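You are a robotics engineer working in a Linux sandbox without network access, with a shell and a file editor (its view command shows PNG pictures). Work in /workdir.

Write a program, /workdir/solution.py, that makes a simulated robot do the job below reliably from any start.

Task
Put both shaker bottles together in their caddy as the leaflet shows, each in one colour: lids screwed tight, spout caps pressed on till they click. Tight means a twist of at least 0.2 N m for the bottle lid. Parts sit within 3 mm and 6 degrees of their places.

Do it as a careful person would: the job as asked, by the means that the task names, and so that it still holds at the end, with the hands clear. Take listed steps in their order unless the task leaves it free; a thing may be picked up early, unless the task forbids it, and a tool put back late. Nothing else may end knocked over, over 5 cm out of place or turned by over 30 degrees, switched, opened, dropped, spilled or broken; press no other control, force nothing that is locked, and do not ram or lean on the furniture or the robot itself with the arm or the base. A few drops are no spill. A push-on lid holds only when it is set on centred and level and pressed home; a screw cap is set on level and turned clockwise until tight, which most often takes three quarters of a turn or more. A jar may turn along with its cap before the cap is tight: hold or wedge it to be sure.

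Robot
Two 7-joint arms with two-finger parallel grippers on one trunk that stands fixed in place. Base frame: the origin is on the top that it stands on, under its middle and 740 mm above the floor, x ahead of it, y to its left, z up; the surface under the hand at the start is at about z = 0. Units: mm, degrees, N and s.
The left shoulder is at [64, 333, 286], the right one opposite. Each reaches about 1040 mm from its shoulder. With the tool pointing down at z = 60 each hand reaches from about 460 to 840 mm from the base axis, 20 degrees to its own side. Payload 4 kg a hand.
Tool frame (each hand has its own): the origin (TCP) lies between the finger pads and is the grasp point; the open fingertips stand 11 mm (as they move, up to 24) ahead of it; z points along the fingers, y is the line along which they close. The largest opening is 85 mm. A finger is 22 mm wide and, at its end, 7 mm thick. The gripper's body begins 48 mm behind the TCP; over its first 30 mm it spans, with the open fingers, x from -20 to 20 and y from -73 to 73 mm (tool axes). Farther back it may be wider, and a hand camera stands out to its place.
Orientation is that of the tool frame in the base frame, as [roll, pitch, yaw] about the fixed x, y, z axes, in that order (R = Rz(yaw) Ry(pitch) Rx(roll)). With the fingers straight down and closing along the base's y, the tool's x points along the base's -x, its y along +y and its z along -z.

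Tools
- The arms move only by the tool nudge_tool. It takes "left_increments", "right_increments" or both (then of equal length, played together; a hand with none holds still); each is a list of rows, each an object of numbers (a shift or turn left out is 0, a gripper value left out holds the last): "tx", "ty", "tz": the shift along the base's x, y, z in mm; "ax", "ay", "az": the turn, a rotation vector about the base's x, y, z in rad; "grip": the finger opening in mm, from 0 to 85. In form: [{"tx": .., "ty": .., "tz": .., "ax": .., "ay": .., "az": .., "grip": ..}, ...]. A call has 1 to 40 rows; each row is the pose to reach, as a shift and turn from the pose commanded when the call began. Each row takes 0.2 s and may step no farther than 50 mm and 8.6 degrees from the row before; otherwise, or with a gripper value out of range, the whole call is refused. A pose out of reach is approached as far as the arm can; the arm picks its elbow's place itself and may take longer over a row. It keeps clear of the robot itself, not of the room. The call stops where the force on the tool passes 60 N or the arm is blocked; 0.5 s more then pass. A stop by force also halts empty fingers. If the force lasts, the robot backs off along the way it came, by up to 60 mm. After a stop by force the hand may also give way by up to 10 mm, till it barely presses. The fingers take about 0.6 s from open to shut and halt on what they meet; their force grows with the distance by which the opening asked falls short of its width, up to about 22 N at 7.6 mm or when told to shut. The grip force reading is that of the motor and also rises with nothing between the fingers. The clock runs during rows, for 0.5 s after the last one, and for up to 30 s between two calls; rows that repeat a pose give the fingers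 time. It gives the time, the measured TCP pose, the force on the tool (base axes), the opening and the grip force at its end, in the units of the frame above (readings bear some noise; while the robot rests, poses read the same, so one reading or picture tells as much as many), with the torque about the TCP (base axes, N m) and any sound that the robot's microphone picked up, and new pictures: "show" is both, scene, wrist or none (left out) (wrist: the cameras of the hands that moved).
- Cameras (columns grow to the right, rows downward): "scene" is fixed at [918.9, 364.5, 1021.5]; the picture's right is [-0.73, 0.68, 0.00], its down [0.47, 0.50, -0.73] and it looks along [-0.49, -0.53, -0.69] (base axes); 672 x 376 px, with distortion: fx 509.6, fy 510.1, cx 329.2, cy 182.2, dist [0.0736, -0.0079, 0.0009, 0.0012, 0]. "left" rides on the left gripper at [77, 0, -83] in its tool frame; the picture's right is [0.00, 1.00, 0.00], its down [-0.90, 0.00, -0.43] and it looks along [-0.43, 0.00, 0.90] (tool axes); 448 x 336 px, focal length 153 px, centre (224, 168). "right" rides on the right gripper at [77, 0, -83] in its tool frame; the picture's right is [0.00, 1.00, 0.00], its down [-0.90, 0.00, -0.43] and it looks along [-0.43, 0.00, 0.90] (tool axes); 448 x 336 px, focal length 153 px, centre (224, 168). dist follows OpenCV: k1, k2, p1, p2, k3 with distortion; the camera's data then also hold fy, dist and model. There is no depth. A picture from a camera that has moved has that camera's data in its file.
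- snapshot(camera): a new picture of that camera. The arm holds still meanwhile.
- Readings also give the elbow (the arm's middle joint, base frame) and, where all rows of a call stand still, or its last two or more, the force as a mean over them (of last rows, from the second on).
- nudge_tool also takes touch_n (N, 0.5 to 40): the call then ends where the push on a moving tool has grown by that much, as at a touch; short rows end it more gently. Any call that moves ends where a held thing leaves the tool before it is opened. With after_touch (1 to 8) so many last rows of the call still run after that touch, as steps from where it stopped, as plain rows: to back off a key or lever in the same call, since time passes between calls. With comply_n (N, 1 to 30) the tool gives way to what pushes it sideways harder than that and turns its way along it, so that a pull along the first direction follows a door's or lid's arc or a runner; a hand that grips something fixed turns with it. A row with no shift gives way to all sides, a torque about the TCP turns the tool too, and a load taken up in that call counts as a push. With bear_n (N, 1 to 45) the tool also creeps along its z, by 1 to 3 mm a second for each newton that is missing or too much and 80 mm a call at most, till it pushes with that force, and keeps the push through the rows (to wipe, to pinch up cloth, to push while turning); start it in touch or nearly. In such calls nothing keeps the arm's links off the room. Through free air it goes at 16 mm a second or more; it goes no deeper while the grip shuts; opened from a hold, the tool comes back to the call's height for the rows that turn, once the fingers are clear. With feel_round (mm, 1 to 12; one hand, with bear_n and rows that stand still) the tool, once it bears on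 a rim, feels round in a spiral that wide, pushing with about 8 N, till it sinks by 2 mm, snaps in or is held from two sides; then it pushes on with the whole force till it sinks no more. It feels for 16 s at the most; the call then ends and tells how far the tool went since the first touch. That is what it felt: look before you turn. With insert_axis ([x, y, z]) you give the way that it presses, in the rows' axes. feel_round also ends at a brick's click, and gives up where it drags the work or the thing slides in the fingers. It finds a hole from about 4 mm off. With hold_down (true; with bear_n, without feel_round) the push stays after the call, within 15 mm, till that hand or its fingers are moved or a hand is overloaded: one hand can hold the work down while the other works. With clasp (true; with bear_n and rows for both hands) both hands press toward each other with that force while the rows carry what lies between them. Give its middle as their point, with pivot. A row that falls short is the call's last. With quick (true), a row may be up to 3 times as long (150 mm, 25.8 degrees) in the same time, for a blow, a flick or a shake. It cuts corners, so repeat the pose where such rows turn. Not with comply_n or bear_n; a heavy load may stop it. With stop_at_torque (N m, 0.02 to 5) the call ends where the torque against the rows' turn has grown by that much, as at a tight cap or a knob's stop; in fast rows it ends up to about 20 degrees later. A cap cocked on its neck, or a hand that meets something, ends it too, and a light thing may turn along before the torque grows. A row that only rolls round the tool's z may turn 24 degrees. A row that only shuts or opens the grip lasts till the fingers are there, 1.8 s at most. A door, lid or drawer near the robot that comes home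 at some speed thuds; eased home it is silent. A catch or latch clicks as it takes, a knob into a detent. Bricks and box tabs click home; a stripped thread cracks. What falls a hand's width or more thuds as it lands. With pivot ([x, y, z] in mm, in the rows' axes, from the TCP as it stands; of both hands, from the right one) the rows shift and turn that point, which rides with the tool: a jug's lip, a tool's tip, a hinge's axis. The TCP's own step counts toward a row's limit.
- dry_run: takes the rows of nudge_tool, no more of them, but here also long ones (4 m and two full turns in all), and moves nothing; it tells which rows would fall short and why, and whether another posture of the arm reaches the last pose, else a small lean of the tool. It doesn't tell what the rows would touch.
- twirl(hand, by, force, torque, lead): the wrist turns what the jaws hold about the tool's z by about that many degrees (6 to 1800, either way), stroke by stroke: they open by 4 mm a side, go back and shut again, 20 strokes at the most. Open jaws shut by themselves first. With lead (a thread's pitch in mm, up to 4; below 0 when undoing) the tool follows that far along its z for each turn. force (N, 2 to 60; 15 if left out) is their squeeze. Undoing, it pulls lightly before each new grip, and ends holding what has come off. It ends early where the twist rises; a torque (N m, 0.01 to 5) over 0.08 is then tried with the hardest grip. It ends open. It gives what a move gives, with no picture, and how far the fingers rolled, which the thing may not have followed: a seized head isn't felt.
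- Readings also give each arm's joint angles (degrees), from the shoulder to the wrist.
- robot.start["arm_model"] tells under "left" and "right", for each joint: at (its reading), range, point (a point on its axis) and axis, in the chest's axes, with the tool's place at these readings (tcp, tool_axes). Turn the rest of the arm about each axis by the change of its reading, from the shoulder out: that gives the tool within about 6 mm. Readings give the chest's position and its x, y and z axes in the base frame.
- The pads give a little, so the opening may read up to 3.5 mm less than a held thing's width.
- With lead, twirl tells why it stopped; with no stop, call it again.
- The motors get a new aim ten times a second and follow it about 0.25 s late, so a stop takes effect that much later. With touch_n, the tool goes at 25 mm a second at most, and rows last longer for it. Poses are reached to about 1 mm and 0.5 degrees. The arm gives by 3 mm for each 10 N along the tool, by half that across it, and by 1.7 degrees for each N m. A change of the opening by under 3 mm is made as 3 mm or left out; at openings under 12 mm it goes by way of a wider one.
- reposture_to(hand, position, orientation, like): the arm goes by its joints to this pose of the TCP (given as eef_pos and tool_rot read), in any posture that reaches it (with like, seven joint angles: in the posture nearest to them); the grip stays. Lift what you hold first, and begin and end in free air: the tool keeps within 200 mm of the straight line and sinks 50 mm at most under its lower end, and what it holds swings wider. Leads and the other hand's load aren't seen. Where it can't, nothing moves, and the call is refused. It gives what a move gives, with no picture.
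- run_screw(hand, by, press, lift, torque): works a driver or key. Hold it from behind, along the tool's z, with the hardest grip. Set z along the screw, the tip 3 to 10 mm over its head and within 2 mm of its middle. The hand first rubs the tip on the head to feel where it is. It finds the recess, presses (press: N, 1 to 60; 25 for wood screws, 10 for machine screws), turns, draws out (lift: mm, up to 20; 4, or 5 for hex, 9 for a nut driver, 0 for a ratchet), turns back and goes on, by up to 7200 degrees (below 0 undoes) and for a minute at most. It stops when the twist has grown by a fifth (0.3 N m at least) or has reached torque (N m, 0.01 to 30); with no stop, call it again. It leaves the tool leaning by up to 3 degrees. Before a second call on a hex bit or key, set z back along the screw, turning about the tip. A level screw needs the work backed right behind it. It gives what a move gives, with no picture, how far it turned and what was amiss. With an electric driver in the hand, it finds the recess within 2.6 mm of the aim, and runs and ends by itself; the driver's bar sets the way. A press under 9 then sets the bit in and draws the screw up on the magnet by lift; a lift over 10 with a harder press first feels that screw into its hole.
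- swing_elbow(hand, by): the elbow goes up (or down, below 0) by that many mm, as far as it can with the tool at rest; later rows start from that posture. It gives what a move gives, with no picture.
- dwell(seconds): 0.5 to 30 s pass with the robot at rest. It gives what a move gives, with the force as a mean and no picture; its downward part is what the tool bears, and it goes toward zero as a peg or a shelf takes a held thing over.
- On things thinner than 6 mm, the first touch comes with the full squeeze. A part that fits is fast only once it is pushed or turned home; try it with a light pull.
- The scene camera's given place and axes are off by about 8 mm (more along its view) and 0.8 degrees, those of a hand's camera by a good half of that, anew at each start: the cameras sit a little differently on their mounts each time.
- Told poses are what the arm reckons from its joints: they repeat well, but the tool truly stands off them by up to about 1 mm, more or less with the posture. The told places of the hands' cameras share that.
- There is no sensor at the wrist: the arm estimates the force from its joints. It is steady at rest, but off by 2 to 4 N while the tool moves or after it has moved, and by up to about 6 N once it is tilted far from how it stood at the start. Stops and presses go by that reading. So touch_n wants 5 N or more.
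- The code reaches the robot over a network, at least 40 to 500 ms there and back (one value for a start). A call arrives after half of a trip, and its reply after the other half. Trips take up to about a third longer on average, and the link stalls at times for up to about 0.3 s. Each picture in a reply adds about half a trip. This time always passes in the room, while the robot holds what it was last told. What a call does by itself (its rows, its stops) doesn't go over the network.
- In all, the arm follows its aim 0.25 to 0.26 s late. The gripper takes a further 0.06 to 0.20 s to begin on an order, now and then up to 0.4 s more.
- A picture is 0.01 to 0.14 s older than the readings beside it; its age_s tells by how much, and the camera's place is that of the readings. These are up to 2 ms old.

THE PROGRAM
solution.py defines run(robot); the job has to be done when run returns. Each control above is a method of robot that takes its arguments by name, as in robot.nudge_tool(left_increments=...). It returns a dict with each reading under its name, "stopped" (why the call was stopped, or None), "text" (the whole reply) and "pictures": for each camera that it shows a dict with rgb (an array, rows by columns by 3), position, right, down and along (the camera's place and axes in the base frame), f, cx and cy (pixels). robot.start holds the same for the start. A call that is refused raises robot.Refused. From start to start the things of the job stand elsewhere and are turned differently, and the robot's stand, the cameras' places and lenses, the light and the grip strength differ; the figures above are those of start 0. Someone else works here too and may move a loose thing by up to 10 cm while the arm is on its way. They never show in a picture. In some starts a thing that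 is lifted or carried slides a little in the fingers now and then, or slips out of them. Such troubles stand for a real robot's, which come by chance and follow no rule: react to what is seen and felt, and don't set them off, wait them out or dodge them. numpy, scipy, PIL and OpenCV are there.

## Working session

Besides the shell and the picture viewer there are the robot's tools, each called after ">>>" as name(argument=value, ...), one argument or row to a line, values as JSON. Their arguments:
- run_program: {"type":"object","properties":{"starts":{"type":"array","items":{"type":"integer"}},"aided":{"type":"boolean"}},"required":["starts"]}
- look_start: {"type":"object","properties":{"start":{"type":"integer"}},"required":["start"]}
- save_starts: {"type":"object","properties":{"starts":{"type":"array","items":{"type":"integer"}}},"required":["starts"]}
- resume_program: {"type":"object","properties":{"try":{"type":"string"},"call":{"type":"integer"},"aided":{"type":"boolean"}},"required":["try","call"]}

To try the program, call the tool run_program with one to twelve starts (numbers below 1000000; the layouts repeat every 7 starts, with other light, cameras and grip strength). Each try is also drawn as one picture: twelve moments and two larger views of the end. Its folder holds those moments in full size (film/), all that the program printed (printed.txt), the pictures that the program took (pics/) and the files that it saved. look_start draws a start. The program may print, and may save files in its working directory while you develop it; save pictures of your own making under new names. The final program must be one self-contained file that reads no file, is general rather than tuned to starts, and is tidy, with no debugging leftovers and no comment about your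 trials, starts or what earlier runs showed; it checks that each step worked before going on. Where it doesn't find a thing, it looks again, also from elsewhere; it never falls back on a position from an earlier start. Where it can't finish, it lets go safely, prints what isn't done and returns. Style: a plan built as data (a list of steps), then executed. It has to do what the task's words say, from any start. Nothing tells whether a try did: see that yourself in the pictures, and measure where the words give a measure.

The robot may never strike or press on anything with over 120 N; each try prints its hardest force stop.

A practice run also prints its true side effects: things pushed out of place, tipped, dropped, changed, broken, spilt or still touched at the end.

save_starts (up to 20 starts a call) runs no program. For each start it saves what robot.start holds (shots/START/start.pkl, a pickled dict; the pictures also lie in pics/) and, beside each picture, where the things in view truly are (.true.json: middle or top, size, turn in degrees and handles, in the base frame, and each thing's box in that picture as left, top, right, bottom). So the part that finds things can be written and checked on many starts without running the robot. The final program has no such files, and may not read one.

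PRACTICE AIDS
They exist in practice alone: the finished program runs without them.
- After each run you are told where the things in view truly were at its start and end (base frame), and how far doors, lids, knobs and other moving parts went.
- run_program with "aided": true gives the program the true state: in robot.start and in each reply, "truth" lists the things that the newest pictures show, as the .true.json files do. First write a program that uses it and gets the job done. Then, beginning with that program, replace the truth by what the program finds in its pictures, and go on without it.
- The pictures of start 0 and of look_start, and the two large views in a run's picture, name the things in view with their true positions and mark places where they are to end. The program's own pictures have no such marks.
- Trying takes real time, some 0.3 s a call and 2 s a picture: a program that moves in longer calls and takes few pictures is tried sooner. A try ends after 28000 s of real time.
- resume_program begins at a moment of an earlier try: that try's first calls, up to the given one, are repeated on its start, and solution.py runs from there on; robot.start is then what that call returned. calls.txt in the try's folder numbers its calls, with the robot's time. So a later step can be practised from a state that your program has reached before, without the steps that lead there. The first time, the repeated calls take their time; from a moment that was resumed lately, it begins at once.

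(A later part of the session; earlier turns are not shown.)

```bash
cd /workdir && cat src/c_sight.py src/dev.py; cat mk.sh res.sh st.sh final.py
```

```text
# ---------------------------------------------------------------- fitting outlines to pictures

def sample(image, pixels):
    pixels = np.asarray(pixels, np.float32)
    grid = pixels.reshape(len(pixels), -1, 2)
    values = cv2.remap(image, grid, None, cv2.INTER_LINEAR, borderMode=cv2.BORDER_REPLICATE)
    return values.reshape(pixels.shape[:-1] + image.shape[2:])


def ramp(values, low, high):
    return np.clip((values - low) / (high - low), 0, 1)


class View:
    """A picture of a hand's camera; error is that camera's offset, turn and zoom from what is told of it."""

    def __init__(self, picture, error, posture, spheres):
        self.picture, self.error, self.posture = picture, error, posture
        self.axes = np.c_[picture["right"], picture["down"], picture["along"]]
        self.centre, self.focal = np.array([picture["cx"], picture["cy"]]) - 0.5, picture["f"]
        self.rgb = cv2.GaussianBlur(picture["rgb"].astype(np.float32), (0, 0), 0.6)
        red, green, blue = np.log(self.rgb + 12).transpose(2, 0, 1)
        # Wood, shadows and the colour of the light all lie along one warm-to-cool line; the parts lie off it.
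        glare = ramp(self.rgb[..., 0], 235, 255)
        off = green - blue - 1.6 * (red - green) - 0.25 * glare
        vivid = (off - np.median(off) - 0.1).clip(0) / 0.22
        self.tones = {"yellow": vivid * ramp(red - green + 0.06 * glare, -0.02, 0.06),
                      "teal": vivid * ramp(red - blue, 0.5, 0.35), "dark": -green, "grey": blue - red - green}
        self.robot_depth = np.full(red.shape, 1e4, np.float32)
        for *centre, radius in sorted(spheres, key=lambda sphere: -self.distance(sphere[:3])):
            if (centre - self.eye) @ self.axes[:, 2] > radius + 10:
                rim = centre + radius * RING[::4] @ frame_of(unit(centre - self.eye)).T
                self.fill(self.robot_depth, self.project(rim), self.distance(centre) - radius)

    @property
    def eye(self):
        return self.picture["position"] + self.axes @ self.error[:3]

    def distance(self, points):
        return np.linalg.norm(points - self.eye, axis=-1)

    def robot(self, distance):
        """The pixels in which the robot is nearer than this."""
        return np.uint8(self.robot_depth < distance)

    def project(self, points, error=None):
        error = self.error if error is None else error
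        local = ((points - self.picture["position"]) @ self.axes - error[:3]) @ turn(error[3:6], 1)
        return self.centre + self.focal * (1 + error[6] / 100) * local[..., :2] / local[..., 2:].clip(5)

    def on_level(self, pixel, height):
        """The point at this height that the pixel shows."""
        ray = self.axes @ turn(self.error[3:6], 1) @ np.r_[(pixel - self.centre) / self.focal, 1]
        return self.eye + ray * (height - self.eye[2]) / min(ray[2], -1e-3)

    @staticmethod
    def fill(mask, pixels, value=1):
        corners = cv2.convexHull((8 * pixels.clip(-2000, 2000)).astype(np.int32))
        cv2.fillConvexPoly(mask, corners, value, shift=3)

    def silhouette(self, things):
        mask = self.robot(0)
        for thing in things:
            for piece in thing.pieces:
                self.fill(mask, self.project(thing.placed(piece)))
        return mask

    def hue(self, thing, cover):
        """How well the thing's colour fills its outline without reaching beyond it, from 0 to 1."""
        own = self.silhouette([thing])
        within, around = own > cover, cv2.dilate(own, np.ones((9, 9))) > cv2.dilate(own, np.ones((3, 3))) | cover
        if not (thing.colour and within.any() and around.any()):
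            return 1.0
        if thing.kind == "ball":
            # The steel ball has no colour of its own, but a glint that outshines all round it.
            white, rim = self.rgb.min(axis=2) + 12, cv2.dilate(own, np.ones((3, 3))) > own
            return ramp(white[within].max() / np.percentile(white[rim], 90), 1.2, 1.7)
        if thing.plain:
            # A cap is evenly bright, whereas an open spout shows dark.
            evenness = np.divide(*np.percentile(self.rgb[within, 1], [10, 70]))
            return 1.0 if thing.kind == "grid" else ramp(evenness, 0.45, 0.7)
        tone = self.tones[thing.colour].clip(0, 1)
        return ramp(tone[within].mean() - tone[around].mean(), 0.2, 0.6) * self.way_round(thing)

    def way_round(self, part):
        """A bottle or cap has much the same outline either way round, but its open end is dark within the rim."""
        facing, on_end = unit(self.eye - part.middle) @ part.axis, abs(part.axis[2]) > 0.97
        if not (part.disturbed and abs(facing) > 0.45 and (part.kind == "cap" or part.kind == "bottle" and on_end)):
            return 1.0
        end, ring = part.top if facing > 0 else part.foot, part.radius * RING @ part.frame.T
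        rim, within = (sample(self.rgb[..., 1], self.project(end + share * ring)) for share in (0.87, 0.6))
        closed = ramp(np.percentile(within, 20) / (np.median(rim) + 1), *((0.87, 1.01) if on_end else (0.6, 0.76)))
        return 1 - 0.4 * abs(closed - ((facing > 0) == (part.kind == "cap")))

    def inside(self, pixels, margin=3):
        return ((pixels > margin) & (pixels < np.array(self.robot_depth.shape[::-1]) - 1 - margin)).all(axis=-1)

    def outline(self, thing, cover):
        """The visible outline: points on the thing, normals in the picture, which lie on hollows, and its share."""
        facing = not thing.colour or unit(self.eye - thing.top) @ thing.axis > 0.8
        own, found, total = self.silhouette([thing]), [], 0
        hollows = [(ring, True) for ring in thing.hollows if facing]
        for piece, hollow in [(piece, False) for piece in thing.pieces] + hollows:
            pixels = self.project(thing.placed(piece))
            loop = cv2.convexHull(pixels.astype(np.float32), returnPoints=False).ravel()
            sides = pixels[np.roll(loop, -1)] - pixels[loop]
            lengths = np.linalg.norm(sides, axis=1) + 1e-9
            run = np.r_[0, np.cumsum(lengths)]
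            marks = np.linspace(0, run[-1], int(min(run[-1] / 1.5, 120)) + 1, endpoint=False)
            side = np.searchsorted(run, marks, "right") - 1
            share = ((marks - run[side]) / lengths[side])[:, None]
            points = (1 - share) * piece[loop[side]] + share * piece[np.roll(loop, -1)[side]]
            normals = sides[side, ::-1] * [1, -1] / lengths[side, None]
            beside = self.project(thing.placed(points)) + 2 * normals
            outer = (hollow | ~self.inside(beside) | (sample(own, beside) == 0)) & (points[:, 2] > thing.buried)
            free = outer & self.inside(beside) & (sample(cover, beside) == 0)
            found.append((points[free], normals[free], np.full(free.sum(), hollow)))
            total += outer.sum()
        points, normals, hollow = map(np.concatenate, zip(*found))
        return points, normals, hollow, len(points) / max(total, 1)

    def edges(self, thing, cover, reach):
        """Look for the thing's outline within reach pixels of where it is thought to be."""
        points, normals, hollow, share = self.outline(thing, cover)
        if len(points) < 8:
            return Edges(self, thing, points[:0], normals[:0], normals[:0], 1, 0.0)
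        pixels, steps = self.project(thing.placed(points)), np.arange(-2 * reach - 4, 2 * reach + 5) / 2
        across = pixels[:, None] + steps[:, None] * normals[:, None]
        colours = sample(self.rgb, across)
        change = np.linalg.norm(colours[:, 2:] - colours[:, :-2], axis=2)
        tone = sample(self.tones[thing.tone], across).clip(None, 1 if thing.kind == "bottle" else 4)
        strength = np.where(hollow[:, None] | thing.plain,
                            ramp(change / (colours[:, 1:-1].mean(axis=2) + 20), 0.04, 0.22),
                            ramp(tone[:, :-2] - tone[:, 2:], 0.03, 0.4 if thing.colour else 0.15))
        steps, rows = steps[1:-1], np.arange(len(points))
        shifts = np.mgrid[-reach:reach + 0.1:0.5, -reach:reach + 0.1:0.5].reshape(2, -1)
        shifts = shifts[:, np.hypot(*shifts) <= reach]
        support = cv2.blur(strength, (3, 1))[rows[:, None], np.rint(2 * (normals @ shifts - steps[0])).astype(int)]
        expected = normals @ shifts[:, np.argmax(support.mean(axis=0) - 0.002 * np.hypot(*shifts))]
        likely = cv2.blur(strength, (3, 1)) * np.sqrt(change) * np.exp(-(steps - expected[:, None]) ** 2 / 4.5)
        peaks = (change[:, 1:-1] >= change[:, :-2]) & (change[:, 1:-1] > change[:, 2:])
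        best = np.argmax(likely[:, 1:-1] * peaks, axis=1) + 1
        before, at, after = (change[rows, best + offset] for offset in (-1, 0, 1))
        found = steps[best] + 0.25 * (after - before) / np.maximum(2 * at - before - after, 1e-3)
        good = peaks[rows, best - 1] & (likely[rows, best] > 0.5)
        return Edges(self, thing, points[good], normals[good], (pixels + found[:, None] * normals)[good],
                     len(points), share)


@dataclass
class Edges:
    """Outline points of a thing, and where one picture shows them."""
    view: View
    thing: Thing
    points: np.ndarray
    normals: np.ndarray
    pixels: np.ndarray
    sought: int
    share: float

    def misses(self, pose=None, error=None):
        foot, frame = pose or (self.thing.foot, self.thing.frame)
        return ((self.view.project(self.points @ frame.T + foot, error) - self.pixels) * self.normals).sum(axis=1)

    @property
    def quality(self):
        """The share of the outline that the picture shows where it should be."""
        return np.exp(-(self.misses() / 1.2) ** 2).sum() / self.sought


def moved(thing, change):
    """The thing's pose after a shift and a turn about its middle."""
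    spin = turn(change[3:], 1)
    return thing.middle + change[:3] + spin @ (thing.foot - thing.middle), spin @ thing.frame


def solve(misses, size):
    """The change that best removes the misses; each unknown is likely within 1, and stray edges count for little."""
    start, change = misses(np.zeros(size)), np.zeros(size)
    slopes = np.array([100 * (misses(step) - start) for step in np.eye(size) / 100])
    for scale in (3, 2, 1, 0.7, 0.5, 0.5, 0.5):
        weighted = slopes / (1 + ((start + change @ slopes) / scale) ** 2)
        change = np.linalg.solve(weighted @ slopes.T + np.eye(size), -weighted @ start)
    return change


def fit(thing, freedom, reach, *sights):
    """Move the thing onto its outline in each sight, a view and its cover; freedom holds likely changes of its pose."""
    origin = copy(thing)
    for span in (reach, 2, 1):
        found = [view.edges(thing, cover, span) for view, cover in sights]
        change = solve(lambda x: np.concatenate([edges.misses(moved(origin, x @ freedom)) for edges in found]),
                       len(freedom))
        thing.foot, thing.frame = moved(origin, change @ freedom)
    return found[0]


import pickle, time, io, zlib, base64, traceback
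np.set_printoptions(precision=1, suppress=True, linewidth=200)
_log = open('log.txt', 'w'); _shots = []; _t0 = time.time()
def note(*a): print('%6.1f' % _cell[0].state['t'] if _cell else '', '#%d' % _n[0], *a, file=_log, flush=True)
_cell = []; _n = [0]; _truth = [None]
_NAMES = {'bottle': 'shaker bottle', 'ball': 'mixing ball', 'grid': 'strainer grid', 'lid': 'bottle lid', 'cap': 'spout cap', 'caddy': 'bottle caddy'}
def _versus(thing):
    ts = [t for t in _truth[0] or [] if 'size' in t and t['name'] == _NAMES.get(thing.kind)]
    if not ts: return ''
    t = min(ts, key=lambda t: np.linalg.norm(t['centre'] - thing.middle))
    return '%s err %s tilt %s/%.1f' % (thing, (thing.middle - t['centre']).round(1), t['tilt'] if thing.kind != 'ball' else '', np.degrees(np.arccos(np.clip(thing.axis[2], -1, 1)))) + (' yaw %.1f' % wrap(thing.yaw - t['yaw']) if thing.kind == 'caddy' else '')
class _Robot:
    def __init__(self, robot): self._r = robot
    def __getattr__(self, n): return getattr(self._r, n)
    def snapshot(self, camera):
        r = self._r.snapshot(camera=camera); cell = _cell[0]; _n[0] += 1; _truth[0] = r.get('truth')
        hands = {h.side: dict(place=h.place, axes=h.axes, opening=h.opening, joints=h.reading('joint angles'), load=h.load and (h.load[0].kind, h.load[0].colour, h.load[1], h.load[2])) for h in cell.hands}
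        P = dict(r['pictures'][camera]); P['rgb'] = cv2.imencode('.png', P['rgb'])[1]
        world = {t.name: (t.foot.copy(), t.frame.copy(), t.fitted, t.disturbed) for t in cell.world.things()}
        _shots.append(dict(side=camera, tag=[f.name for f in traceback.extract_stack()[-5:-2]], picture=P, truth=r.get('truth'), hands=hands, t=cell.state['t'], call=_n[0], world=world, errors={k: v.copy() for k, v in cell.eyes.errors.items()}))
        if r.get('heard'): note('HEARD in snapshot', r.get('heard'))
        return r
def dump():
    pickle.dump(_shots, open('shots.pkl', 'wb')); note('real time', round(time.time()-_t0), 'cpu', round(time.process_time()))
_call = Cell.call
def _logged(self, name, **k):
    s = _call(self, name, **k); _n[0] += 1
    side = k.get('hand') or ('left' if 'left_increments' in k else 'right'); L = self.state
    opts = {a: b for a, b in k.items() if a in ('touch_n', 'bear_n', 'stop_at_torque', 'feel_round')}
    extra = [l for l in L['text'].split('\n') if l and not l.startswith(('left_', 'right_', 'left joints', 'right joints', 'chest', 't:', 'stopped in'))]
    note('   .', name[:3], side[0], len(k.get(side+'_increments', [])), L[side+'_eef_pos'], np.round(yaw_and_tilt(Rotation.from_euler('xyz', L[side+'_tool_rot'], degrees=True).as_matrix())), 'F', L[side+'_contact_force'], 'w', L[side+'_gripper_width'], 'q', np.round(L[side+'_joint angles']).astype(int), opts or '', (s or '')[:110], str(extra)[:200] if extra else '')
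    return s
Cell.call = _logged
_look, _height = Eyes.look, Eyes.height
def _looked(self, hand, thing, view):
    r = _look(self, hand, thing, view)
    note('LOOK', r, _versus(thing), '| HELD ' + _versus(hand.load[0]) if hand.load else '')
    return r
def _heighted(self, hand, part):
    r = _height(self, hand, part)
    ts = [t for t in _truth[0] or [] if t['name'] == 'bottle lid' and np.linalg.norm(t['centre'] - part.middle) < 30]
    if ts: note('TRUE lid', round(ts[0]['centre'][2] - part.height / 2, 2), 'yaw', ts[0]['yaw'], 'tilt', ts[0]['tilt'])
    return r
_search = Eyes.search
def _searched(self, thing):
    r = _search(self, thing); note('SEARCH', r, _versus(thing), thing.foot, thing.axis.round(2).tolist(), thing.disturbed)
    return r
Eyes.look, Eyes.height, Eyes.search = _looked, _heighted, _searched

RESUME = None; SPOIL = {}; SKIP = (); DROP = ()
_follow = Hand.follow; _dropped = set()
def _dropping(self, stops):
    part = self.load and self.load[0]
    if part and part.kind in DROP and part.name not in _dropped and part.upright:
        _dropped.add(part.name)
        share = np.random.default_rng(int(self.cell.state['t'] * 10)).uniform(0, 1)
        if np.linalg.norm(stops[0].place - self.place) > 1: self.move(stops[0].place, step=20)
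        goals = [(i.place, i.axes) for a, b in zip(stops, stops[1:]) for i in between(a, b, 4)]
        self.play(self.line(*goals[:max(int(share * len(goals)), 1)], step=30, swing=8))
        note('DROP', part, round(share, 2), self.place); self.grip(part.width + 15); self.grip(0)
    _follow(self, stops)
Hand.follow = _dropping
_ORDER = [(k, c) for k in ('bottle', 'ball', 'grid', 'lid', 'cap') for c in BOTTLE_RADIUS]
def checkpoint(cell, skill, parts):
    index = 1 + _ORDER.index((parts[0].kind, parts[0].colour)) if parts else 0 if skill is survey else 11
    note('STEP', index, skill.__name__, *parts)
    if cell.failures: return
    class P(pickle.Pickler):
        def persistent_id(self, o):
            if o is cell.robot: return 'robot'
            if o is cell.state: return 'state'
            if isinstance(o, type) and globals().get(o.__name__) is o and o.__module__ == __name__: return o.__name__
    f = io.BytesIO(); P(f).dump((cell, index, _n[0])); open('step%02d.bin' % index, 'wb').write(f.getvalue())
    if index in SPOIL: _spoil(cell, parts[0], *SPOIL.pop(index))
def _spoil(cell, part, t1, t2):
    global grasps, resting_tilts
    keep = grasps, resting_tilts
    grasps = lambda cell, part: [(w[0] + abs(t - t1), h, w[2], w[3]) for h in cell.hands for t in (t1, t1 * 0.7, t1 * 0.4, 0) for w in stances(h, partial(grasp_place, part, part.foot), t, openings_for(part), 110, [part])]
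    resting_tilts = lambda part, axis: [t2, t2 * 0.85, t2 * 0.7, t2 * 0.5]
    try:
        note('SPOIL', part); set_down(cell, fetch(cell, part)); note('SPOILT')
    finally: grasps, resting_tilts = keep
def begin(robot):
    if RESUME is None: return Cell(robot), 0
    class U(pickle.Unpickler):
        def persistent_load(self, n): return robot if n == 'robot' else robot.start if n == 'state' else globals()[n]
    cell, index, _n[0] = U(io.BytesIO(zlib.decompress(base64.b64decode(RESUME)))).load()
    return cell, index
def run(robot):
    cell, first = begin(_Robot(robot)); _cell[:] = [cell]
    try:
        for index, (name, skill, kind) in enumerate(PLAN):
            if index < (first + 1) // 2 or kind in SKIP: continue
            if 'finish' in SKIP and kind: skill = install
            if carry_out(cell, skill, kind):
                print('NOT DONE', name); note('NOT DONE'); break
        else: print('DONE')
    except Exception:
        note(traceback.format_exc()); print(traceback.format_exc())
    finally:
        dump()
cd /workdir; cat src/a_base.py src/b_world.py src/c_sight.py src/c_eyes.py src/d_motion.py src/e_skills.py src/dev.py > solution.py; for x in "$@"; do echo "$x" >> solution.py; done; python -c "import ast;ast.parse(open('solution.py').read())"
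# usage: sh res.sh RUN STEP [eyes]
cd /workdir; sh mk.sh "$3"; python - $1 $2 <<'PY'
import sys, zlib, base64
d=open('runs/%s/step%02d.bin'%(sys.argv[1],int(sys.argv[2])),'rb').read()
open('solution.py','a').write('\nRESUME = %r\n'%base64.b64encode(zlib.compress(d)))
PY
grep "STEP $2 " runs/$1/log.txt
# summary of runs: sh st.sh 024
for d in /workdir/runs/$1_*; do echo "== $d: $(tail -1 $d/log.txt)"; grep -h "TROUBLE\|doubt\|crack\|LOOK False\|NOT DONE\|Traceback\|HEARD\|left the tool" $d/log.txt | cut -c1-200; grep " lower " $d/log.txt | grep -v "\[0. 0. 0.\]" | cut -c1-150; sed -n '/STEP 1 /,$p' $d/log.txt | grep " found "; done
import ast, re
src = ''.join(open(f'src/{n}.py').read() for n in ('a_base','b_world','c_sight','c_eyes','d_motion','e_skills'))
out = [l for l in src.split('\n') if not re.match(r'\s*(note|checkpoint)\(', l)]
text = '\n'.join(out)
tree = ast.parse(text)
open('solution.py','w').write(text)
names = {n.id for n in ast.walk(tree) if isinstance(n, ast.Name) and isinstance(n.ctx, ast.Load)} | {n.attr for n in ast.walk(tree) if isinstance(n, ast.Attribute)}
for n in ast.walk(tree):
    if isinstance(n, (ast.FunctionDef, ast.ClassDef)) and n.name not in names and not n.name.startswith('__') and n.name != 'run': print('unused def', n.name)
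    if isinstance(n, (ast.Import, ast.ImportFrom)):
        for a in n.names:
            if (a.asname or a.name) not in names: print('unused import', a.name)
    if isinstance(n, ast.FunctionDef):
        loads = {m.id for m in ast.walk(n) if isinstance(m, ast.Name) and isinstance(m.ctx, ast.Load)}
        for m in ast.walk(n):
            if isinstance(m, ast.Name) and isinstance(m.ctx, ast.Store) and m.id not in loads and m.id != '_': print('unused local', n.name, m.id)
        for a in n.args.args:
            if a.arg not in loads and a.arg not in ('self',): print('unused arg', n.name, a.arg)
for n in tree.body:
    if isinstance(n, ast.Assign):
        for m in ast.walk(n):
            if isinstance(m, ast.Name) and isinstance(m.ctx, ast.Store) and m.id not in names: print('unused global', m.id)
print(len(out), 'lines; longest', max(map(len, out)))
```

```bash
cd /workdir && grep -n "STEP" runs/042_start121/log.txt; awk '/STEP 7 /,0' runs/042_start121/log.txt | cut -c1-260 | grep -v "height\|TRUE lid" | awk 'NR<45 || NR>85' | head -110; ls runs/042_start121 runs/042_start121/film
```

```text
1:   0.0 #0 STEP 0 survey
66: 138.6 #56 STEP 1 install yellow bottle
101: 203.8 #84 STEP 2 install teal bottle
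139: 258.4 #115 STEP 3 install ball for the yellow bottle
175: 316.8 #144 STEP 4 install ball for the teal bottle
208: 365.1 #170 STEP 5 install yellow grid
242: 413.4 #197 STEP 6 install teal grid
276: 459.6 #224 STEP 7 screw yellow lid
472: 741.5 #380 STEP 8 screw teal lid
508: 805.8 #408 STEP 8 screw teal lid
544: 878.3 #438 STEP 8 screw teal lid
587: 961.0 #475 STEP 8 screw teal lid
630:1046.4 #512 STEP 8 screw teal lid
673:1130.1 #549 STEP 8 screw teal lid
 459.6 #224 STEP 7 screw yellow lid
 462.1 #225    . nud r 2 [171.7, -329.0, 204.6] [ 0. 15.] F [-0.3, 1.0, 1.8] w 75.2 q [  0  -7   0 136   0  66   0]   
 464.5 #226    . rep r 0 [282.0, -461.9, 188.6] [-30.  15.] F [-1.6, 0.3, 1.8] w 75.2 q [-28  14   3 117   0  64   2]   
 467.1 #227    . rep r 0 [246.9, -673.4, 119.0] [-60.  15.] F [-1.3, -0.7, 0.3] w 75.2 q [-62  35   0  98   0  62   1]   
 468.4 #228    . nud r 2 [247.2, -672.7, 118.9] [-60.  15.] F [-2.1, -0.9, 0.9] w 75.2 q [-61  35   0  98   1  62   1]   
 468.4 #229 look yellow lid 0.89 1.0 [-0.2 -0.8  0. ]
 468.4 #229 LOOK True yellow lid err [ 0.2 -0.5 -0.5] tilt 0/0.0 
 471.1 #230    . nud r 6 [247.4, -673.2, 64.6] [-60.  15.] F [-0.1, -0.5, 1.4] w 75.2 q [-61  40   0 101   0  54   1]   
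 471.1 #231 look yellow lid 0.91 1.0 [0.1 0.  0. ]
 471.1 #231 LOOK True yellow lid err [ 0.3 -0.5 -0.5] tilt 0/0.0 
 473.0 #232    . nud r 2 [247.3, -673.2, 64.6] [-60.  15.] F [0.1, -0.5, 1.4] w 75.2 q [-61  40   0 100   0  54   2]   
 476.4 #233    . nud r 13 [247.1, -673.8, 28.0] [-60.  15.] F [0.5, -1.2, 2.9] w 75.2 q [-61  44   0 101   0  50   2] {'touch_n': 6}  
 478.6 #234    . nud r 2 [247.1, -673.8, 28.0] [-60.  15.] F [0.5, -0.9, 3.0] w 52.6 q [-61  44   0 101   0  50   2]   
 480.2 #235    . nud r 3 [246.2, -674.0, 53.3] [-60.  15.] F [0.5, -0.1, 0.6] w 52.6 q [-61  42   0 101   0  53   2]   
 483.9 #236    . nud r 14 [179.3, -415.3, 194.3] [-30.  15.] F [-0.3, -0.1, -0.1] w 52.6 q [-44   0 -10 133   1  62   3]   
 485.1 #237    . nud r 2 [179.4, -415.6, 195.4] [-30.  15.] F [-0.1, -1.0, 0.1] w 52.6 q [-44   0 -10 133   1  63   4]   
 485.1 #238 load yellow lid [(np.float64(0.74), [0.3, 0.0, 0.1], np.float64(-0.1)), (np.float64(0.74), [-0.0, 0.0, 0.4], np.float64(-0.7)), (np.float64(0.71), [-0.3, -0.0, 0.8], np.float64(-0.7))]
 485.1 #238 look yellow bottle 0.6 1.0 [ 1.  -0.6  0. ]
 485.1 #238 LOOK True yellow bottle err [ 0.8 -1.2  0. ] tilt 0/0.0 | HELD yellow lid err [ 0.4 -0.9 -0.2] tilt 0/0.1
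 487.2 #239    . nud r 3 [206.3, -431.2, 195.4] [-30.  15.] F [-2.4, 0.1, 1.7] w 52.6 q [-43   4 -10 128   2  63   2]   
 489.1 #240    . nud r 5 [205.0, -430.0, 137.3] [-30.  15.] F [0.9, 1.4, 1.7] w 52.6 q [-45  12 -13 135   4  49  -1]   
 490.4 #241    . nud r 2 [205.5, -431.5, 137.4] [-30.  15.] F [-0.5, 1.2, 1.5] w 52.6 q [-45  12 -13 135   4  49  -1]   
 491.7 #242    . nud r 2 [206.0, -430.5, 137.7] [-30.  15.] F [-0.1, 1.0, 1.1] w 52.6 q [-45  12 -13 135   4  49  -1]   
 493.9 #243    . nud r 8 [205.7, -430.6, 124.2] [-30.  15.] F [-0.9, 1.6, 2.6] w 52.6 q [-44  14 -12 136   5  46  -2] {'touch_n': 7.0} stopped in row 6 (right hand): the force on the tool changed by as much as was asked; the commanded pose now l 
 495.3 #244    . nud r 4 [205.8, -430.7, 124.2] [-30.  15.] F [-0.5, 1.1, 3.1] w 52.6 q [-44  14 -12 136   5  46  -2] {'touch_n': 7.0} stopped in row 3 (right hand): the force on the tool changed by as much as was asked; the commanded pose now l 
 495.3 #244 lower yellow lid [0. 0. 0.] short 0.0
 496.8 #245    . nud r 2 [205.8, -430.7, 124.1] [-30.  15.] F [-0.5, 1.3, 1.9] w 64.8 q [-44  14 -12 136   5  45  -2]   
 498.5 #246    . nud r 4 [205.8, -430.3, 179.4] [-30.  15.] F [-1.5, 0.4, -0.5] w 64.8 q [-45   6 -12 130   2  59   1]   
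 500.2 #247    . nud r 2 [205.8, -430.3, 179.2] [-30.  15.] F [-1.6, 0.3, -0.4] w 85.0 q [-45   6 -12 130   2  59   1]   
 501.9 #248    . nud r 4 [153.5, -400.3, 178.8] [-30.  15.] F [-1.9, 0.8, 2.9] w 85.0 q [-46  -2 -11 139   1  58   4]   
 503.1 #249    . nud r 2 [154.0, -400.7, 179.9] [-30.  15.] F [-0.6, 0.7, 2.7] w 85.0 q [-46  -2 -11 139   1  59   4]   
 503.1 #250 look yellow lid 0.95 0.62 [-0.7  0.4  0. ]
 503.1 #250 LOOK True yellow lid err [ 0.1 -0.8 -0.5] tilt 0/0.0 
 503.1 #250 screw right (np.float64(70.0), np.float64(-78.0)) -30 [ 199.4 -436.1   67.7] turner 250 -29
 508.4 #251    . nud r 2 [153.9, -400.7, 179.9] [-30.  15.] F [-0.5, 0.8, 2.6] w 72.7 q [-46  -2 -11 139   1  59   4]   
 513.2 #252    . rep r 0 [167.5, -387.7, 180.9] [20. -6.] F [-0.7, -0.7, 1.9] w 72.7 q [-78  25 -23 128  -7  72  76]   
 517.8 #253    . rep r 0 [199.3, -436.3, 223.2] [ 70. -78.] F [0.4, -1.2, -0.7] w 72.7 q [-112   53  -39  117  -14   84  145]   
 519.6 #254    . nud r 5 [199.4, -435.9, 146.7] [ 70. -78.] F [-0.9, 0.4, 2.1] w 72.7 q [-109   64  -35  115   -9   76  148]   
 520.9 #255    . nud r 2 [199.6, -436.0, 147.9] [ 70. -78.] F [-1.7, -1.1, 1.0] w 72.7 q [-109   63  -35  115   -9   76  148]   
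 525.2 #256    . nud r 17 [199.7, -435.9, 68.4] [ 70. -78.] F [-1.3, 0.5, -0.2] w 72.7 q [-107   74  -31  111   -4   71  150] {'touch_n': 8}  
 527.4 #257    . nud r 2 [199.6, -435.7, 68.5] [ 70. -78.] F [-1.5, 0.6, 0.5] w 50.0 q [-107   74  -31  111   -4   71  150]   
 529.0 #258    . nud l 2 [440.4, 329.9, 339.9] [-0.  0.] F [-2.4, 0.6, 0.9] w 65.2 q [ 2 10  2 90  0 81  0]   
 530.8 #259    . nud l 4 [440.1, 329.8, 390.0] [-0.  0.] F [-2.3, 0.2, 1.2] w 65.2 q [ 2  9  2 81  0 90  0]   
 533.5 #260    . rep l 0 [507.6, -50.1, 333.1] [-46. -14.] F [-0.8, -0.9, 1.7] w 65.2 q [36 28 -4 66 -3 72  7]   
 603.3 #301    . nud l 2 [207.5, -424.5, 122.6] [230. -29.] F [-3.3, -2.0, 0.2] w 65.2 q [ 62  66 -25  38  -2  62  61]   
 605.8 #302    . nud l 8 [202.4, -422.4, 124.7] [270. -29.] F [-1.4, -1.0, 0.4] w 65.2 q [74 54 -6 63 -4 35 17]   
 607.7 #304    . nud l 2 [201.4, -422.6, 121.2] [-90. -29.] F [-2.2, -1.4, -0.1] w 65.2 q [75 54 -5 63 -4 35 16]   
 609.0 #305    . nud l 2 [202.7, -421.6, 123.1] [270. -29.] F [-2.1, -2.2, -0.3] w 65.2 q [74 54 -6 64 -4 35 17]   
 610.2 #306    . nud l 2 [201.9, -422.8, 122.6] [270. -29.] F [-1.9, -1.9, -0.3] w 65.2 q [74 54 -6 63 -4 35 17]   
 612.4 #307    . nud l 2 [201.7, -422.8, 122.6] [-90. -29.] F [-2.4, -1.9, 0.0] w 52.9 q [74 54 -5 63 -4 34 16]   
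 616.0 #308    . nud l 8 [206.2, -423.7, 122.7] [230. -29.] F [-5.8, -1.4, 0.5] w 52.9 q [ 62  66 -26  39  -1  62  61] {'stop_at_torque': 0.75}  
 616.0 #308 stroke 40 [ 0.1 -0.5  0.2] [0.1 0.3 0.5] [-5.8 -1.4  0.5]
 618.3 #309    . nud l 2 [206.4, -424.3, 123.2] [230. -29.] F [-2.7, -0.7, 2.1] w 65.2 q [ 62  66 -26  39  -1  62  61]   
 620.8 #310    . nud l 8 [202.9, -422.6, 123.1] [-90. -29.] F [-2.3, 0.1, 1.2] w 65.2 q [75 54 -4 64 -5 34 17]   
 622.6 #312    . nud l 2 [201.1, -421.9, 121.4] [270. -29.] F [-2.4, 0.2, 1.9] w 65.2 q [74 54 -5 63 -5 35 17]   
 623.9 #313    . nud l 2 [203.0, -422.7, 122.3] [270. -29.] F [-2.3, 0.0, 1.8] w 65.2 q [74 54 -5 63 -5 35 17]   
 625.2 #314    . nud l 2 [201.7, -422.6, 123.1] [-90. -29.] F [-2.0, -0.3, 1.0] w 65.2 q [74 54 -5 64 -5 34 17]   
 627.3 #315    . nud l 2 [201.8, -422.6, 122.7] [-90. -29.] F [-1.8, -0.3, 0.9] w 52.6 q [74 54 -5 64 -5 34 17]   
 629.8 #316    . nud l 8 [206.2, -423.8, 121.8] [230. -29.] F [-5.1, -3.2, 1.8] w 52.6 q [ 62  66 -25  39  -2  61  61] {'stop_at_torque': 0.75}  
 629.8 #316 stroke 40 [ 0.5 -0.8  0.2] [0.  0.2 0.2] [-5.1 -3.2  1.8]
 631.3 #317    . nud l 2 [206.7, -423.6, 121.8] [230. -29.] F [-4.5, -1.8, 2.1] w 65.5 q [ 62  66 -25  39  -2  61  61]   
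 634.5 #318    . nud l 8 [202.0, -422.6, 121.4] [270. -29.] F [-3.1, -0.1, -0.3] w 65.5 q [74 54 -5 63 -4 35 16]   
 636.5 #320    . nud l 2 [202.1, -422.9, 122.1] [270. -29.] F [-3.5, -0.8, -1.3] w 65.5 q [74 54 -6 64 -4 34 17]   
 639.5 #321    . nud l 2 [201.7, -422.7, 121.9] [270. -29.] F [-2.9, -1.6, -1.5] w 51.5 q [74 54 -6 64 -4 34 17]   
 642.0 #322    . nud l 8 [206.5, -424.4, 121.5] [230. -29.] F [-5.5, -1.8, -0.4] w 51.5 q [ 62  67 -26  39  -1  62  60] {'stop_at_torque': 0.75}  
 642.0 #322 stroke 40 [ 0.4 -0.5  0.2] [-0.   0.3  0. ] [-5.5 -1.8 -0.4]
 643.4 #323    . nud l 2 [207.3, -423.6, 122.8] [230. -29.] F [-2.1, -0.9, 1.5] w 65.2 q [ 62  66 -26  39  -1  62  60]   
 646.0 #324    . nud l 8 [201.4, -423.6, 122.3] [270. -29.] F [-1.7, -0.5, 1.5] w 65.2 q [74 54 -6 63 -3 35 16]   
 647.9 #326    . nud l 2 [202.7, -422.0, 121.0] [-90. -29.] F [-2.3, -0.5, 0.8] w 65.2 q [74 54 -6 63 -3 35 15]   
 649.2 #327    . nud l 2 [202.4, -422.1, 121.8] [270. -29.] F [-2.6, -0.9, 1.0] w 65.2 q [74 54 -6 64 -3 34 16]   
 651.4 #328    . nud l 2 [201.9, -422.0, 121.6] [270. -29.] F [-2.3, -0.7, 1.9] w 52.9 q [73 54 -7 63 -3 35 16]   
 653.9 #329    . nud l 8 [206.5, -424.0, 121.1] [230. -29.] F [-5.3, -0.8, 2.2] w 52.9 q [ 62  66 -25  39  -2  62  61] {'stop_at_torque': 0.75}  
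 653.9 #329 stroke 40 [ 0.8 -0.5  0.1] [0.2 0.  0.2] [-5.3 -0.8  2.2]
 655.5 #330    . nud l 2 [207.4, -424.0, 121.7] [230. -29.] F [-3.2, -3.1, 1.6] w 65.2 q [ 62  66 -25  40  -2  60  61]   
 658.0 #331    . nud l 8 [201.8, -422.7, 121.7] [270. -29.] F [-3.6, 0.3, 0.5] w 65.2 q [74 54 -6 63 -4 35 16]   
 659.9 #333    . nud l 2 [202.0, -422.8, 121.3] [-90. -29.] F [-4.3, 0.0, 0.7] w 65.2 q [74 54 -5 63 -4 35 16]   
 661.9 #334    . nud l 2 [201.8, -422.8, 121.3] [-90. -29.] F [-4.4, 0.0, 0.8] w 52.9 q [74 54 -5 63 -4 35 16]   
 664.3 #335    . nud l 8 [206.6, -423.7, 120.5] [230. -29.] F [-5.3, -1.8, 0.3] w 52.9 q [ 61  67 -27  39  -1  61  61] {'stop_at_torque': 0.75}  
 664.3 #335 stroke 40 [ 0.3 -0.4  0.2] [0.1 0.2 0.2] [-5.3 -1.8  0.3]
 665.8 #336    . nud l 2 [206.7, -423.7, 120.5] [230. -29.] F [-4.3, -0.9, 0.3] w 64.8 q [ 61  67 -27  39  -1  61  61]   
 668.3 #337    . nud l 8 [202.6, -422.7, 121.2] [-90. -29.] F [-3.1, -0.8, 1.5] w 64.8 q [74 54 -6 63 -2 36 15]   
 670.1 #339    . nud l 2 [201.7, -422.8, 121.2] [270. -29.] F [-3.4, -0.2, 1.9] w 64.8 q [74 54 -7 63 -2 35 16]   
 671.4 #340    . nud l 2 [202.2, -421.7, 119.9] [270. -29.] F [-3.2, -0.2, 2.0] w 64.8 q [74 54 -7 64 -2 34 16]   
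 672.7 #341    . nud l 2 [201.9, -423.0, 120.4] [270. -29.] F [-2.8, -0.4, 2.2] w 64.8 q [74 54 -6 63 -2 35 15]   
 674.7 #342    . nud l 2 [201.9, -423.0, 120.7] [270. -29.] F [-2.8, -0.4, 2.2] w 51.5 q [74 54 -6 63 -2 35 15]   
 677.1 #343    . nud l 8 [206.7, -423.7, 120.3] [230. -29.] F [-5.3, -2.9, 1.5] w 51.5 q [ 61  66 -28  40   0  60  60] {'stop_at_torque': 0.75}  
 677.1 #343 stroke 40 [ 0.5 -0.6  0.2] [-0.1  0.3  0. ] [-5.3 -2.9  1.5]
 678.8 #344    . nud l 2 [206.9, -423.8, 120.7] [230. -29.] F [-2.8, -2.3, 1.3] w 64.8 q [ 61  66 -28  40   0  60  60]   
 681.4 #345    . nud l 8 [202.1, -422.6, 121.3] [270. -29.] F [-1.6, -1.4, 1.1] w 64.8 q [74 54 -7 63 -1 35 15]   
 683.3 #347    . nud l 2 [202.4, -422.8, 119.2] [270. -29.] F [-2.6, -1.2, 1.3] w 64.8 q [74 54 -7 63 -1 35 15]   
 684.6 #348    . nud l 2 [202.3, -422.9, 120.5] [270. -29.] F [-2.4, -1.3, 0.4] w 64.8 q [73 54 -8 63 -1 35 15]   
 686.8 #349    . nud l 2 [202.0, -422.9, 120.5] [270. -29.] F [-2.4, -1.6, 0.3] w 52.9 q [73 54 -8 63 -1 35 15]   
 689.3 #350    . nud l 8 [206.2, -423.3, 119.9] [230. -29.] F [-5.6, -2.5, 0.2] w 52.9 q [ 61  67 -29  40   1  60  60] {'stop_at_torque': 0.75}  
 689.3 #350 stroke 40 [ 0.4 -0.4  0.1] [-0.1  0.   0.5] [-5.6 -2.5  0.2]
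 690.8 #351    . nud l 2 [207.3, -423.3, 120.0] [230. -29.] F [-4.3, -0.6, -0.6] w 65.2 q [ 61  67 -29  40   1  60  60]   
 693.3 #352    . nud l 8 [201.7, -422.7, 120.3] [-90. -29.] F [-3.7, -0.1, 0.0] w 65.2 q [73 54 -8 63  0 35 14]   
 695.2 #354    . nud l 2 [201.6, -422.6, 119.2] [-90. -29.] F [-3.6, 0.3, 0.4] w 65.2 q [73 54 -8 63  0 35 14]   
 697.4 #355    . nud l 2 [201.8, -422.6, 119.4] [270. -29.] F [-3.7, 0.4, 0.3] w 52.9 q [73 54 -8 63  0 35 14]   
 700.6 #356    . nud l 8 [206.1, -423.9, 119.1] [230. -29.] F [-4.7, -2.3, -0.8] w 52.9 q [ 61  67 -29  39   2  61  59] {'stop_at_torque': 0.75}  
 700.6 #356 stroke 40 [ 0.5 -0.5  0.2] [ 0.2  0.1 -0.1] [-4.7 -2.3 -0.8]
 702.8 #357    . nud l 2 [206.1, -424.0, 118.9] [230. -29.] F [-3.9, -2.2, 1.1] w 65.2 q [ 61  67 -29  39   2  61  59]   
 705.4 #358    . nud l 8 [203.2, -422.3, 120.0] [270. -29.] F [-3.7, 0.2, 3.0] w 65.2 q [73 54 -8 64 -2 34 15]   
 707.3 #360    . nud l 2 [201.9, -422.5, 118.9] [270. -29.] F [-3.4, 0.9, 2.0] w 65.2 q [73 54 -7 63 -2 35 15]   
 709.3 #361    . nud l 2 [201.9, -422.6, 119.2] [270. -29.] F [-3.3, 0.9, 1.9] w 51.1 q [73 54 -7 63 -2 35 15]   
 712.1 #362    . nud l 8 [205.7, -423.6, 118.9] [241. -29.] F [-2.5, -1.3, 1.6] w 51.1 q [ 62  62 -25  49   0  51  49] {'stop_at_torque': 0.75} stopped in row 7 (left hand): the torque grew by the amount asked; the commanded pose is now the measured one 
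 712.1 #362 stroke 29 [ 0.5 -0.4  0.1] [ 0.2  0.1 -0. ] [-2.5 -1.3  1.6]
 713.6 #363    . nud l 2 [205.7, -423.6, 118.9] [241. -29.] F [-2.5, -1.5, 1.8] w 65.5 q [ 62  62 -25  49   0  51  49]   
 715.6 #364    . nud l 6 [202.8, -422.9, 118.8] [-90. -29.] F [-2.2, 0.0, 1.1] w 65.5 q [73 54 -8 64 -1 34 14]   
 717.5 #366    . nud l 2 [201.7, -422.3, 119.9] [270. -29.] F [-2.6, -0.9, 1.3] w 65.5 q [73 54 -8 63 -1 35 15]   
 718.8 #367    . nud l 2 [202.4, -422.4, 119.6] [-90. -29.] F [-2.9, -0.7, 0.3] w 65.5 q [73 54 -8 63 -1 34 14]   
runs/042_start121:
calls.txt
film
film.png
log.txt
pics
printed.txt
shots.pkl
solution.py
step00.bin
step01.bin
step02.bin
step03.bin
step04.bin
step05.bin
step06.bin
step07.bin
step08.bin

runs/042_start121/film:
00_0s.png
01_54s.png
02_105s.png
03_160s.png
04_230s.png
05_321s.png
06_400s.png
07_550s.png
08_755s.png
09_932s.png
10_1092s.png
11_1213s.png
```

```bash
cd /workdir && sed -n 455,510p runs/042_start121/log.txt | cut -c1-280; cat runs/042_start121/printed.txt | head -40
```

```text
 717.5 #366    . nud l 2 [201.7, -422.3, 119.9] [270. -29.] F [-2.6, -0.9, 1.3] w 65.5 q [73 54 -8 63 -1 35 15]   
 718.8 #367    . nud l 2 [202.4, -422.4, 119.6] [-90. -29.] F [-2.9, -0.7, 0.3] w 65.5 q [73 54 -8 63 -1 34 14]   
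 720.5 #368    . nud l 2 [202.2, -422.2, 119.1] [-90. -29.] F [-2.6, -0.6, 0.3] w 51.1 q [73 54 -8 63 -1 34 14]   
 721.8 #369    . nud l 8 [203.1, -421.9, 119.1] [267. -29.] F [-4.3, 1.0, 0.0] w 51.5 q [ 71  55 -10  62  -1  36  18] {'stop_at_torque': 0.75} stopped in row 3 (left hand): the torque grew by the amount asked; the commanded pose is now the measured one 
 721.8 #369 stroke 3 [ 0.3 -0.9  0. ] [ 0.2 -0.1  0.2] [-4.3  1.   0. ]
 723.5 #370    . nud l 2 [203.0, -422.0, 119.2] [268. -29.] F [-4.1, -0.9, -0.8] w 64.8 q [ 72  55 -10  62  -1  36  18]   
 724.7 #371    . nud l 1 [202.3, -423.1, 119.2] [270. -29.] F [-2.0, -1.3, 0.1] w 64.8 q [73 54 -8 63  0 34 14]   
 724.7 #372 height 0.68 0.78 [202.82, -429.02, 93.43]
 724.7 #372 TRUE lid 94.5 yaw 103.0 tilt 0
 726.8 #373    . nud l 3 [202.6, -423.0, 144.1] [270. -29.] F [-3.4, -0.3, -0.3] w 64.8 q [73 53 -8 62  0 38 14]   
 728.2 #374    . nud l 3 [201.3, -422.0, 179.8] [-90. -29.] F [-3.9, -1.6, -0.9] w 64.8 q [73 50 -8 60 -1 42 13]   
 729.9 #375    . nud r 2 [200.0, -436.1, 68.3] [ 67. -78.] F [-3.4, -2.7, -0.1] w 72.4 q [-109   74  -30  112   -5   69  150]   
 731.8 #376    . nud l 5 [202.0, -421.7, 254.5] [-90. -29.] F [-3.1, -1.1, -0.2] w 64.8 q [73 47 -8 52 -1 53 12]   
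 734.6 #377    . rep l 0 [508.7, -47.3, 331.4] [-46. -14.] F [-0.9, 0.1, 0.2] w 64.8 q [37 28 -4 67  0 71  6]   
 737.4 #378    . rep l 0 [439.9, 330.5, 390.0] [-0.  0.] F [-1.1, -1.5, 2.0] w 64.8 q [ 0  9  1 81  0 90  0]   
 739.0 #379    . nud l 4 [440.3, 330.2, 339.6] [-0.  0.] F [-2.5, -0.9, 2.7] w 64.8 q [ 0 10  1 90  0 81  0]   
 741.5 #380    . nud r 8 [199.8, -436.3, 148.8] [ 67. -78.] F [-0.7, 0.2, -0.4] w 72.4 q [-112   63  -36  116  -10   75  147]   
 741.5 #380 STEP 8 screw teal lid
 743.3 #381    . nud r 2 [199.8, -436.3, 148.5] [ 67. -78.] F [-0.7, 0.3, -0.3] w 82.4 q [-112   63  -36  116  -10   75  147]   
 752.0 #382    . rep r 0 [236.4, -763.3, 141.9] [-75.  15.] F [-0.3, -1.9, 2.2] w 82.4 q [-69  41   0  80  -2  74  -5]   
 753.3 #383    . nud r 2 [236.4, -762.2, 117.1] [-75.  15.] F [-0.5, -1.0, 2.2] w 82.4 q [-69  43   0  82  -2  70  -5]   
 753.3 #384 look teal lid 0.0 1.0 [0. 0. 0.]
 753.3 #384 found teal lid 0.68 [ 254.6 -680.7    4. ] [0. 0. 1.]
 753.3 #384 LOOK True teal lid err [-1.4 -6.7 -0.5] tilt 0/0.0 
 755.5 #385    . nud r 2 [236.4, -762.2, 116.9] [-75.  15.] F [-0.5, -1.1, 1.9] w 82.4 q [-69  43   0  82  -2  70  -5]   
 757.5 #386    . nud r 5 [257.2, -683.3, 116.8] [-45.  15.] F [-0.4, -0.2, 3.1] w 82.4 q [-62  36  -5  96   7  63   8]   
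 758.8 #387    . nud r 2 [256.1, -682.7, 116.8] [-45.  15.] F [-0.6, 0.2, 2.6] w 82.4 q [-62  36  -5  96   7  63   8]   
 758.8 #388 look teal lid 0.89 1.0 [1.8 6.6 0. ]
 758.8 #388 LOOK True teal lid err [ 0.4 -0.1 -0.5] tilt 0/0.0 
 761.5 #389    . nud r 6 [259.1, -676.4, 62.3] [-45.  15.] F [-0.6, -0.2, 2.7] w 82.4 q [-61  41  -5  99   8  54   7]   
 761.5 #390 look teal lid 0.88 1.0 [0.1 0.1 0. ]
 761.5 #390 LOOK True teal lid err [ 0.5 -0.1 -0.5] tilt 0/0.0 
 763.4 #391    . nud r 2 [259.0, -676.4, 62.2] [-45.  15.] F [-0.6, -0.1, 2.7] w 82.4 q [-61  41  -5  99   8  54   7]   
 766.7 #392    . nud r 12 [258.7, -676.0, 26.3] [-45.  15.] F [-0.3, 0.0, 4.0] w 82.4 q [-60  45  -4 100   8  50   6] {'touch_n': 6}  
 768.3 #393    . nud r 2 [258.7, -676.3, 26.3] [-45.  15.] F [-0.4, 0.0, 4.2] w 59.0 q [-60  45  -4 100   8  50   6]   
 770.1 #394    . nud r 4 [258.2, -676.1, 76.8] [-45.  15.] F [-0.6, -0.5, 0.5] w 59.0 q [-61  40  -4  99   7  56   8]   
 774.8 #395    . nud r 19 [181.5, -336.1, 212.5] [15. 15.] F [-0.5, -1.7, 3.2] w 59.0 q [-27  -7 -27 134   1  67  15]   
 776.0 #396    . nud r 2 [182.3, -335.1, 213.5] [15. 15.] F [-1.0, -2.7, 2.3] w 59.0 q [-26  -7 -27 134   1  67  15]   
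 776.0 #397 load teal lid [(np.float64(0.82), [-0.1, 0.6, 0.1], np.float64(-0.1)), (np.float64(0.84), [-0.3, 0.6, 0.2], np.float64(-0.5)), (np.float64(0.72), [-0.3, 0.6, -0.3], np.float64(-0.4))]
 776.0 #397 look teal bottle 0.0 1.0 [-3.1  2.5  0. ]
 776.0 #397 LOOK False teal bottle err [18.6 23.2 -4. ] tilt 11/0.0 | HELD teal lid err [ 0.3 -0.5 -0.3] tilt 0/0.4
 776.0 #397 TROUBLE the teal bottle is not to be seen
 782.4 #398    . nud r 24 [179.3, -71.0, 70.4] [75. 15.] F [-0.2, -1.0, 4.3] w 59.0 q [ 39  38 -39 120  30  49 -24]   
 783.7 #399    . nud r 2 [179.3, -70.0, 70.6] [75. 15.] F [0.1, -1.3, 2.9] w 59.0 q [ 40  38 -39 120  31  49 -25]   
 787.9 #400    . nud r 17 [179.2, -70.5, 26.1] [75. 15.] F [-0.7, -0.2, 3.5] w 59.0 q [ 43  43 -35 122  37  43 -30] {'touch_n': 5} stopped in row 17 (right hand): the force on the tool changed by as much as was asked; the commanded pose now  
 789.3 #401    . nud r 2 [179.2, -70.5, 26.0] [75. 15.] F [-0.7, -0.8, 2.0] w 59.0 q [ 43  43 -35 122  37  43 -30] {'touch_n': 5} stopped in row 2 (right hand): the force on the tool changed by as much as was asked; the commanded pose now l 
 790.7 #402    . nud r 2 [179.2, -70.6, 26.0] [75. 15.] F [-0.9, -0.9, 2.0] w 72.4 q [ 43  43 -35 122  37  43 -30]   
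 793.2 #403    . nud r 8 [179.3, -70.4, 87.0] [75. 15.] F [-2.1, -0.3, 1.6] w 72.4 q [ 38  36 -41 120  29  52 -23]   
 795.6 #404    . nud r 7 [179.6, -70.3, 186.6] [75. 15.] F [-1.7, 1.1, 1.2] w 72.4 q [ 31  24 -48 112  18  68 -14]   
 798.4 #405    . rep r 0 [376.2, -253.1, 234.4] [20. 13.] F [-2.0, 1.2, 2.1] w 72.4 q [-10  20 -36 102  14  76 -11]   
 801.2 #406    . rep r 0 [350.7, -541.9, 302.8] [-34.   8.] F [-1.5, 0.6, 1.8] w 72.4 q [-45  15 -15  92   7  83  -5]   
 804.1 #407    . rep r 0 [93.2, -708.6, 390.5] [-85.  -0.] F [0.9, 0.2, -0.2] w 72.4 q [-83   9   3  82   0  90   1]   
 805.8 #408    . nud r 4 [93.5, -707.9, 339.6] [-85.   0.] F [-3.1, -0.4, 2.1] w 72.4 q [-82  10   4  90   0  81   1]   
 805.8 #408 STEP 8 screw teal lid
 808.4 #409    . rep l 0 [380.5, 101.1, 299.1] [-59.   0.] F [-1.9, 1.2, 0.1] w 64.8 q [35 13 -1 93  0 74 24]   
 811.1 #410    . rep l 0 [190.5, -52.2, 259.6] [241.   0.] F [-0.6, -0.5, 1.0] w 64.8 q [73 16  2 97  0 67 48]   
Mishap: the teal bottle is not to be seen
Mishap: the teal bottle is not to be seen
Mishap: the teal bottle is not to be seen
Mishap: the teal bottle is not to be seen
Mishap: the teal bottle is not to be seen
Mishap: the teal bottle is not to be seen
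NOT DONE screw the lids tight
```

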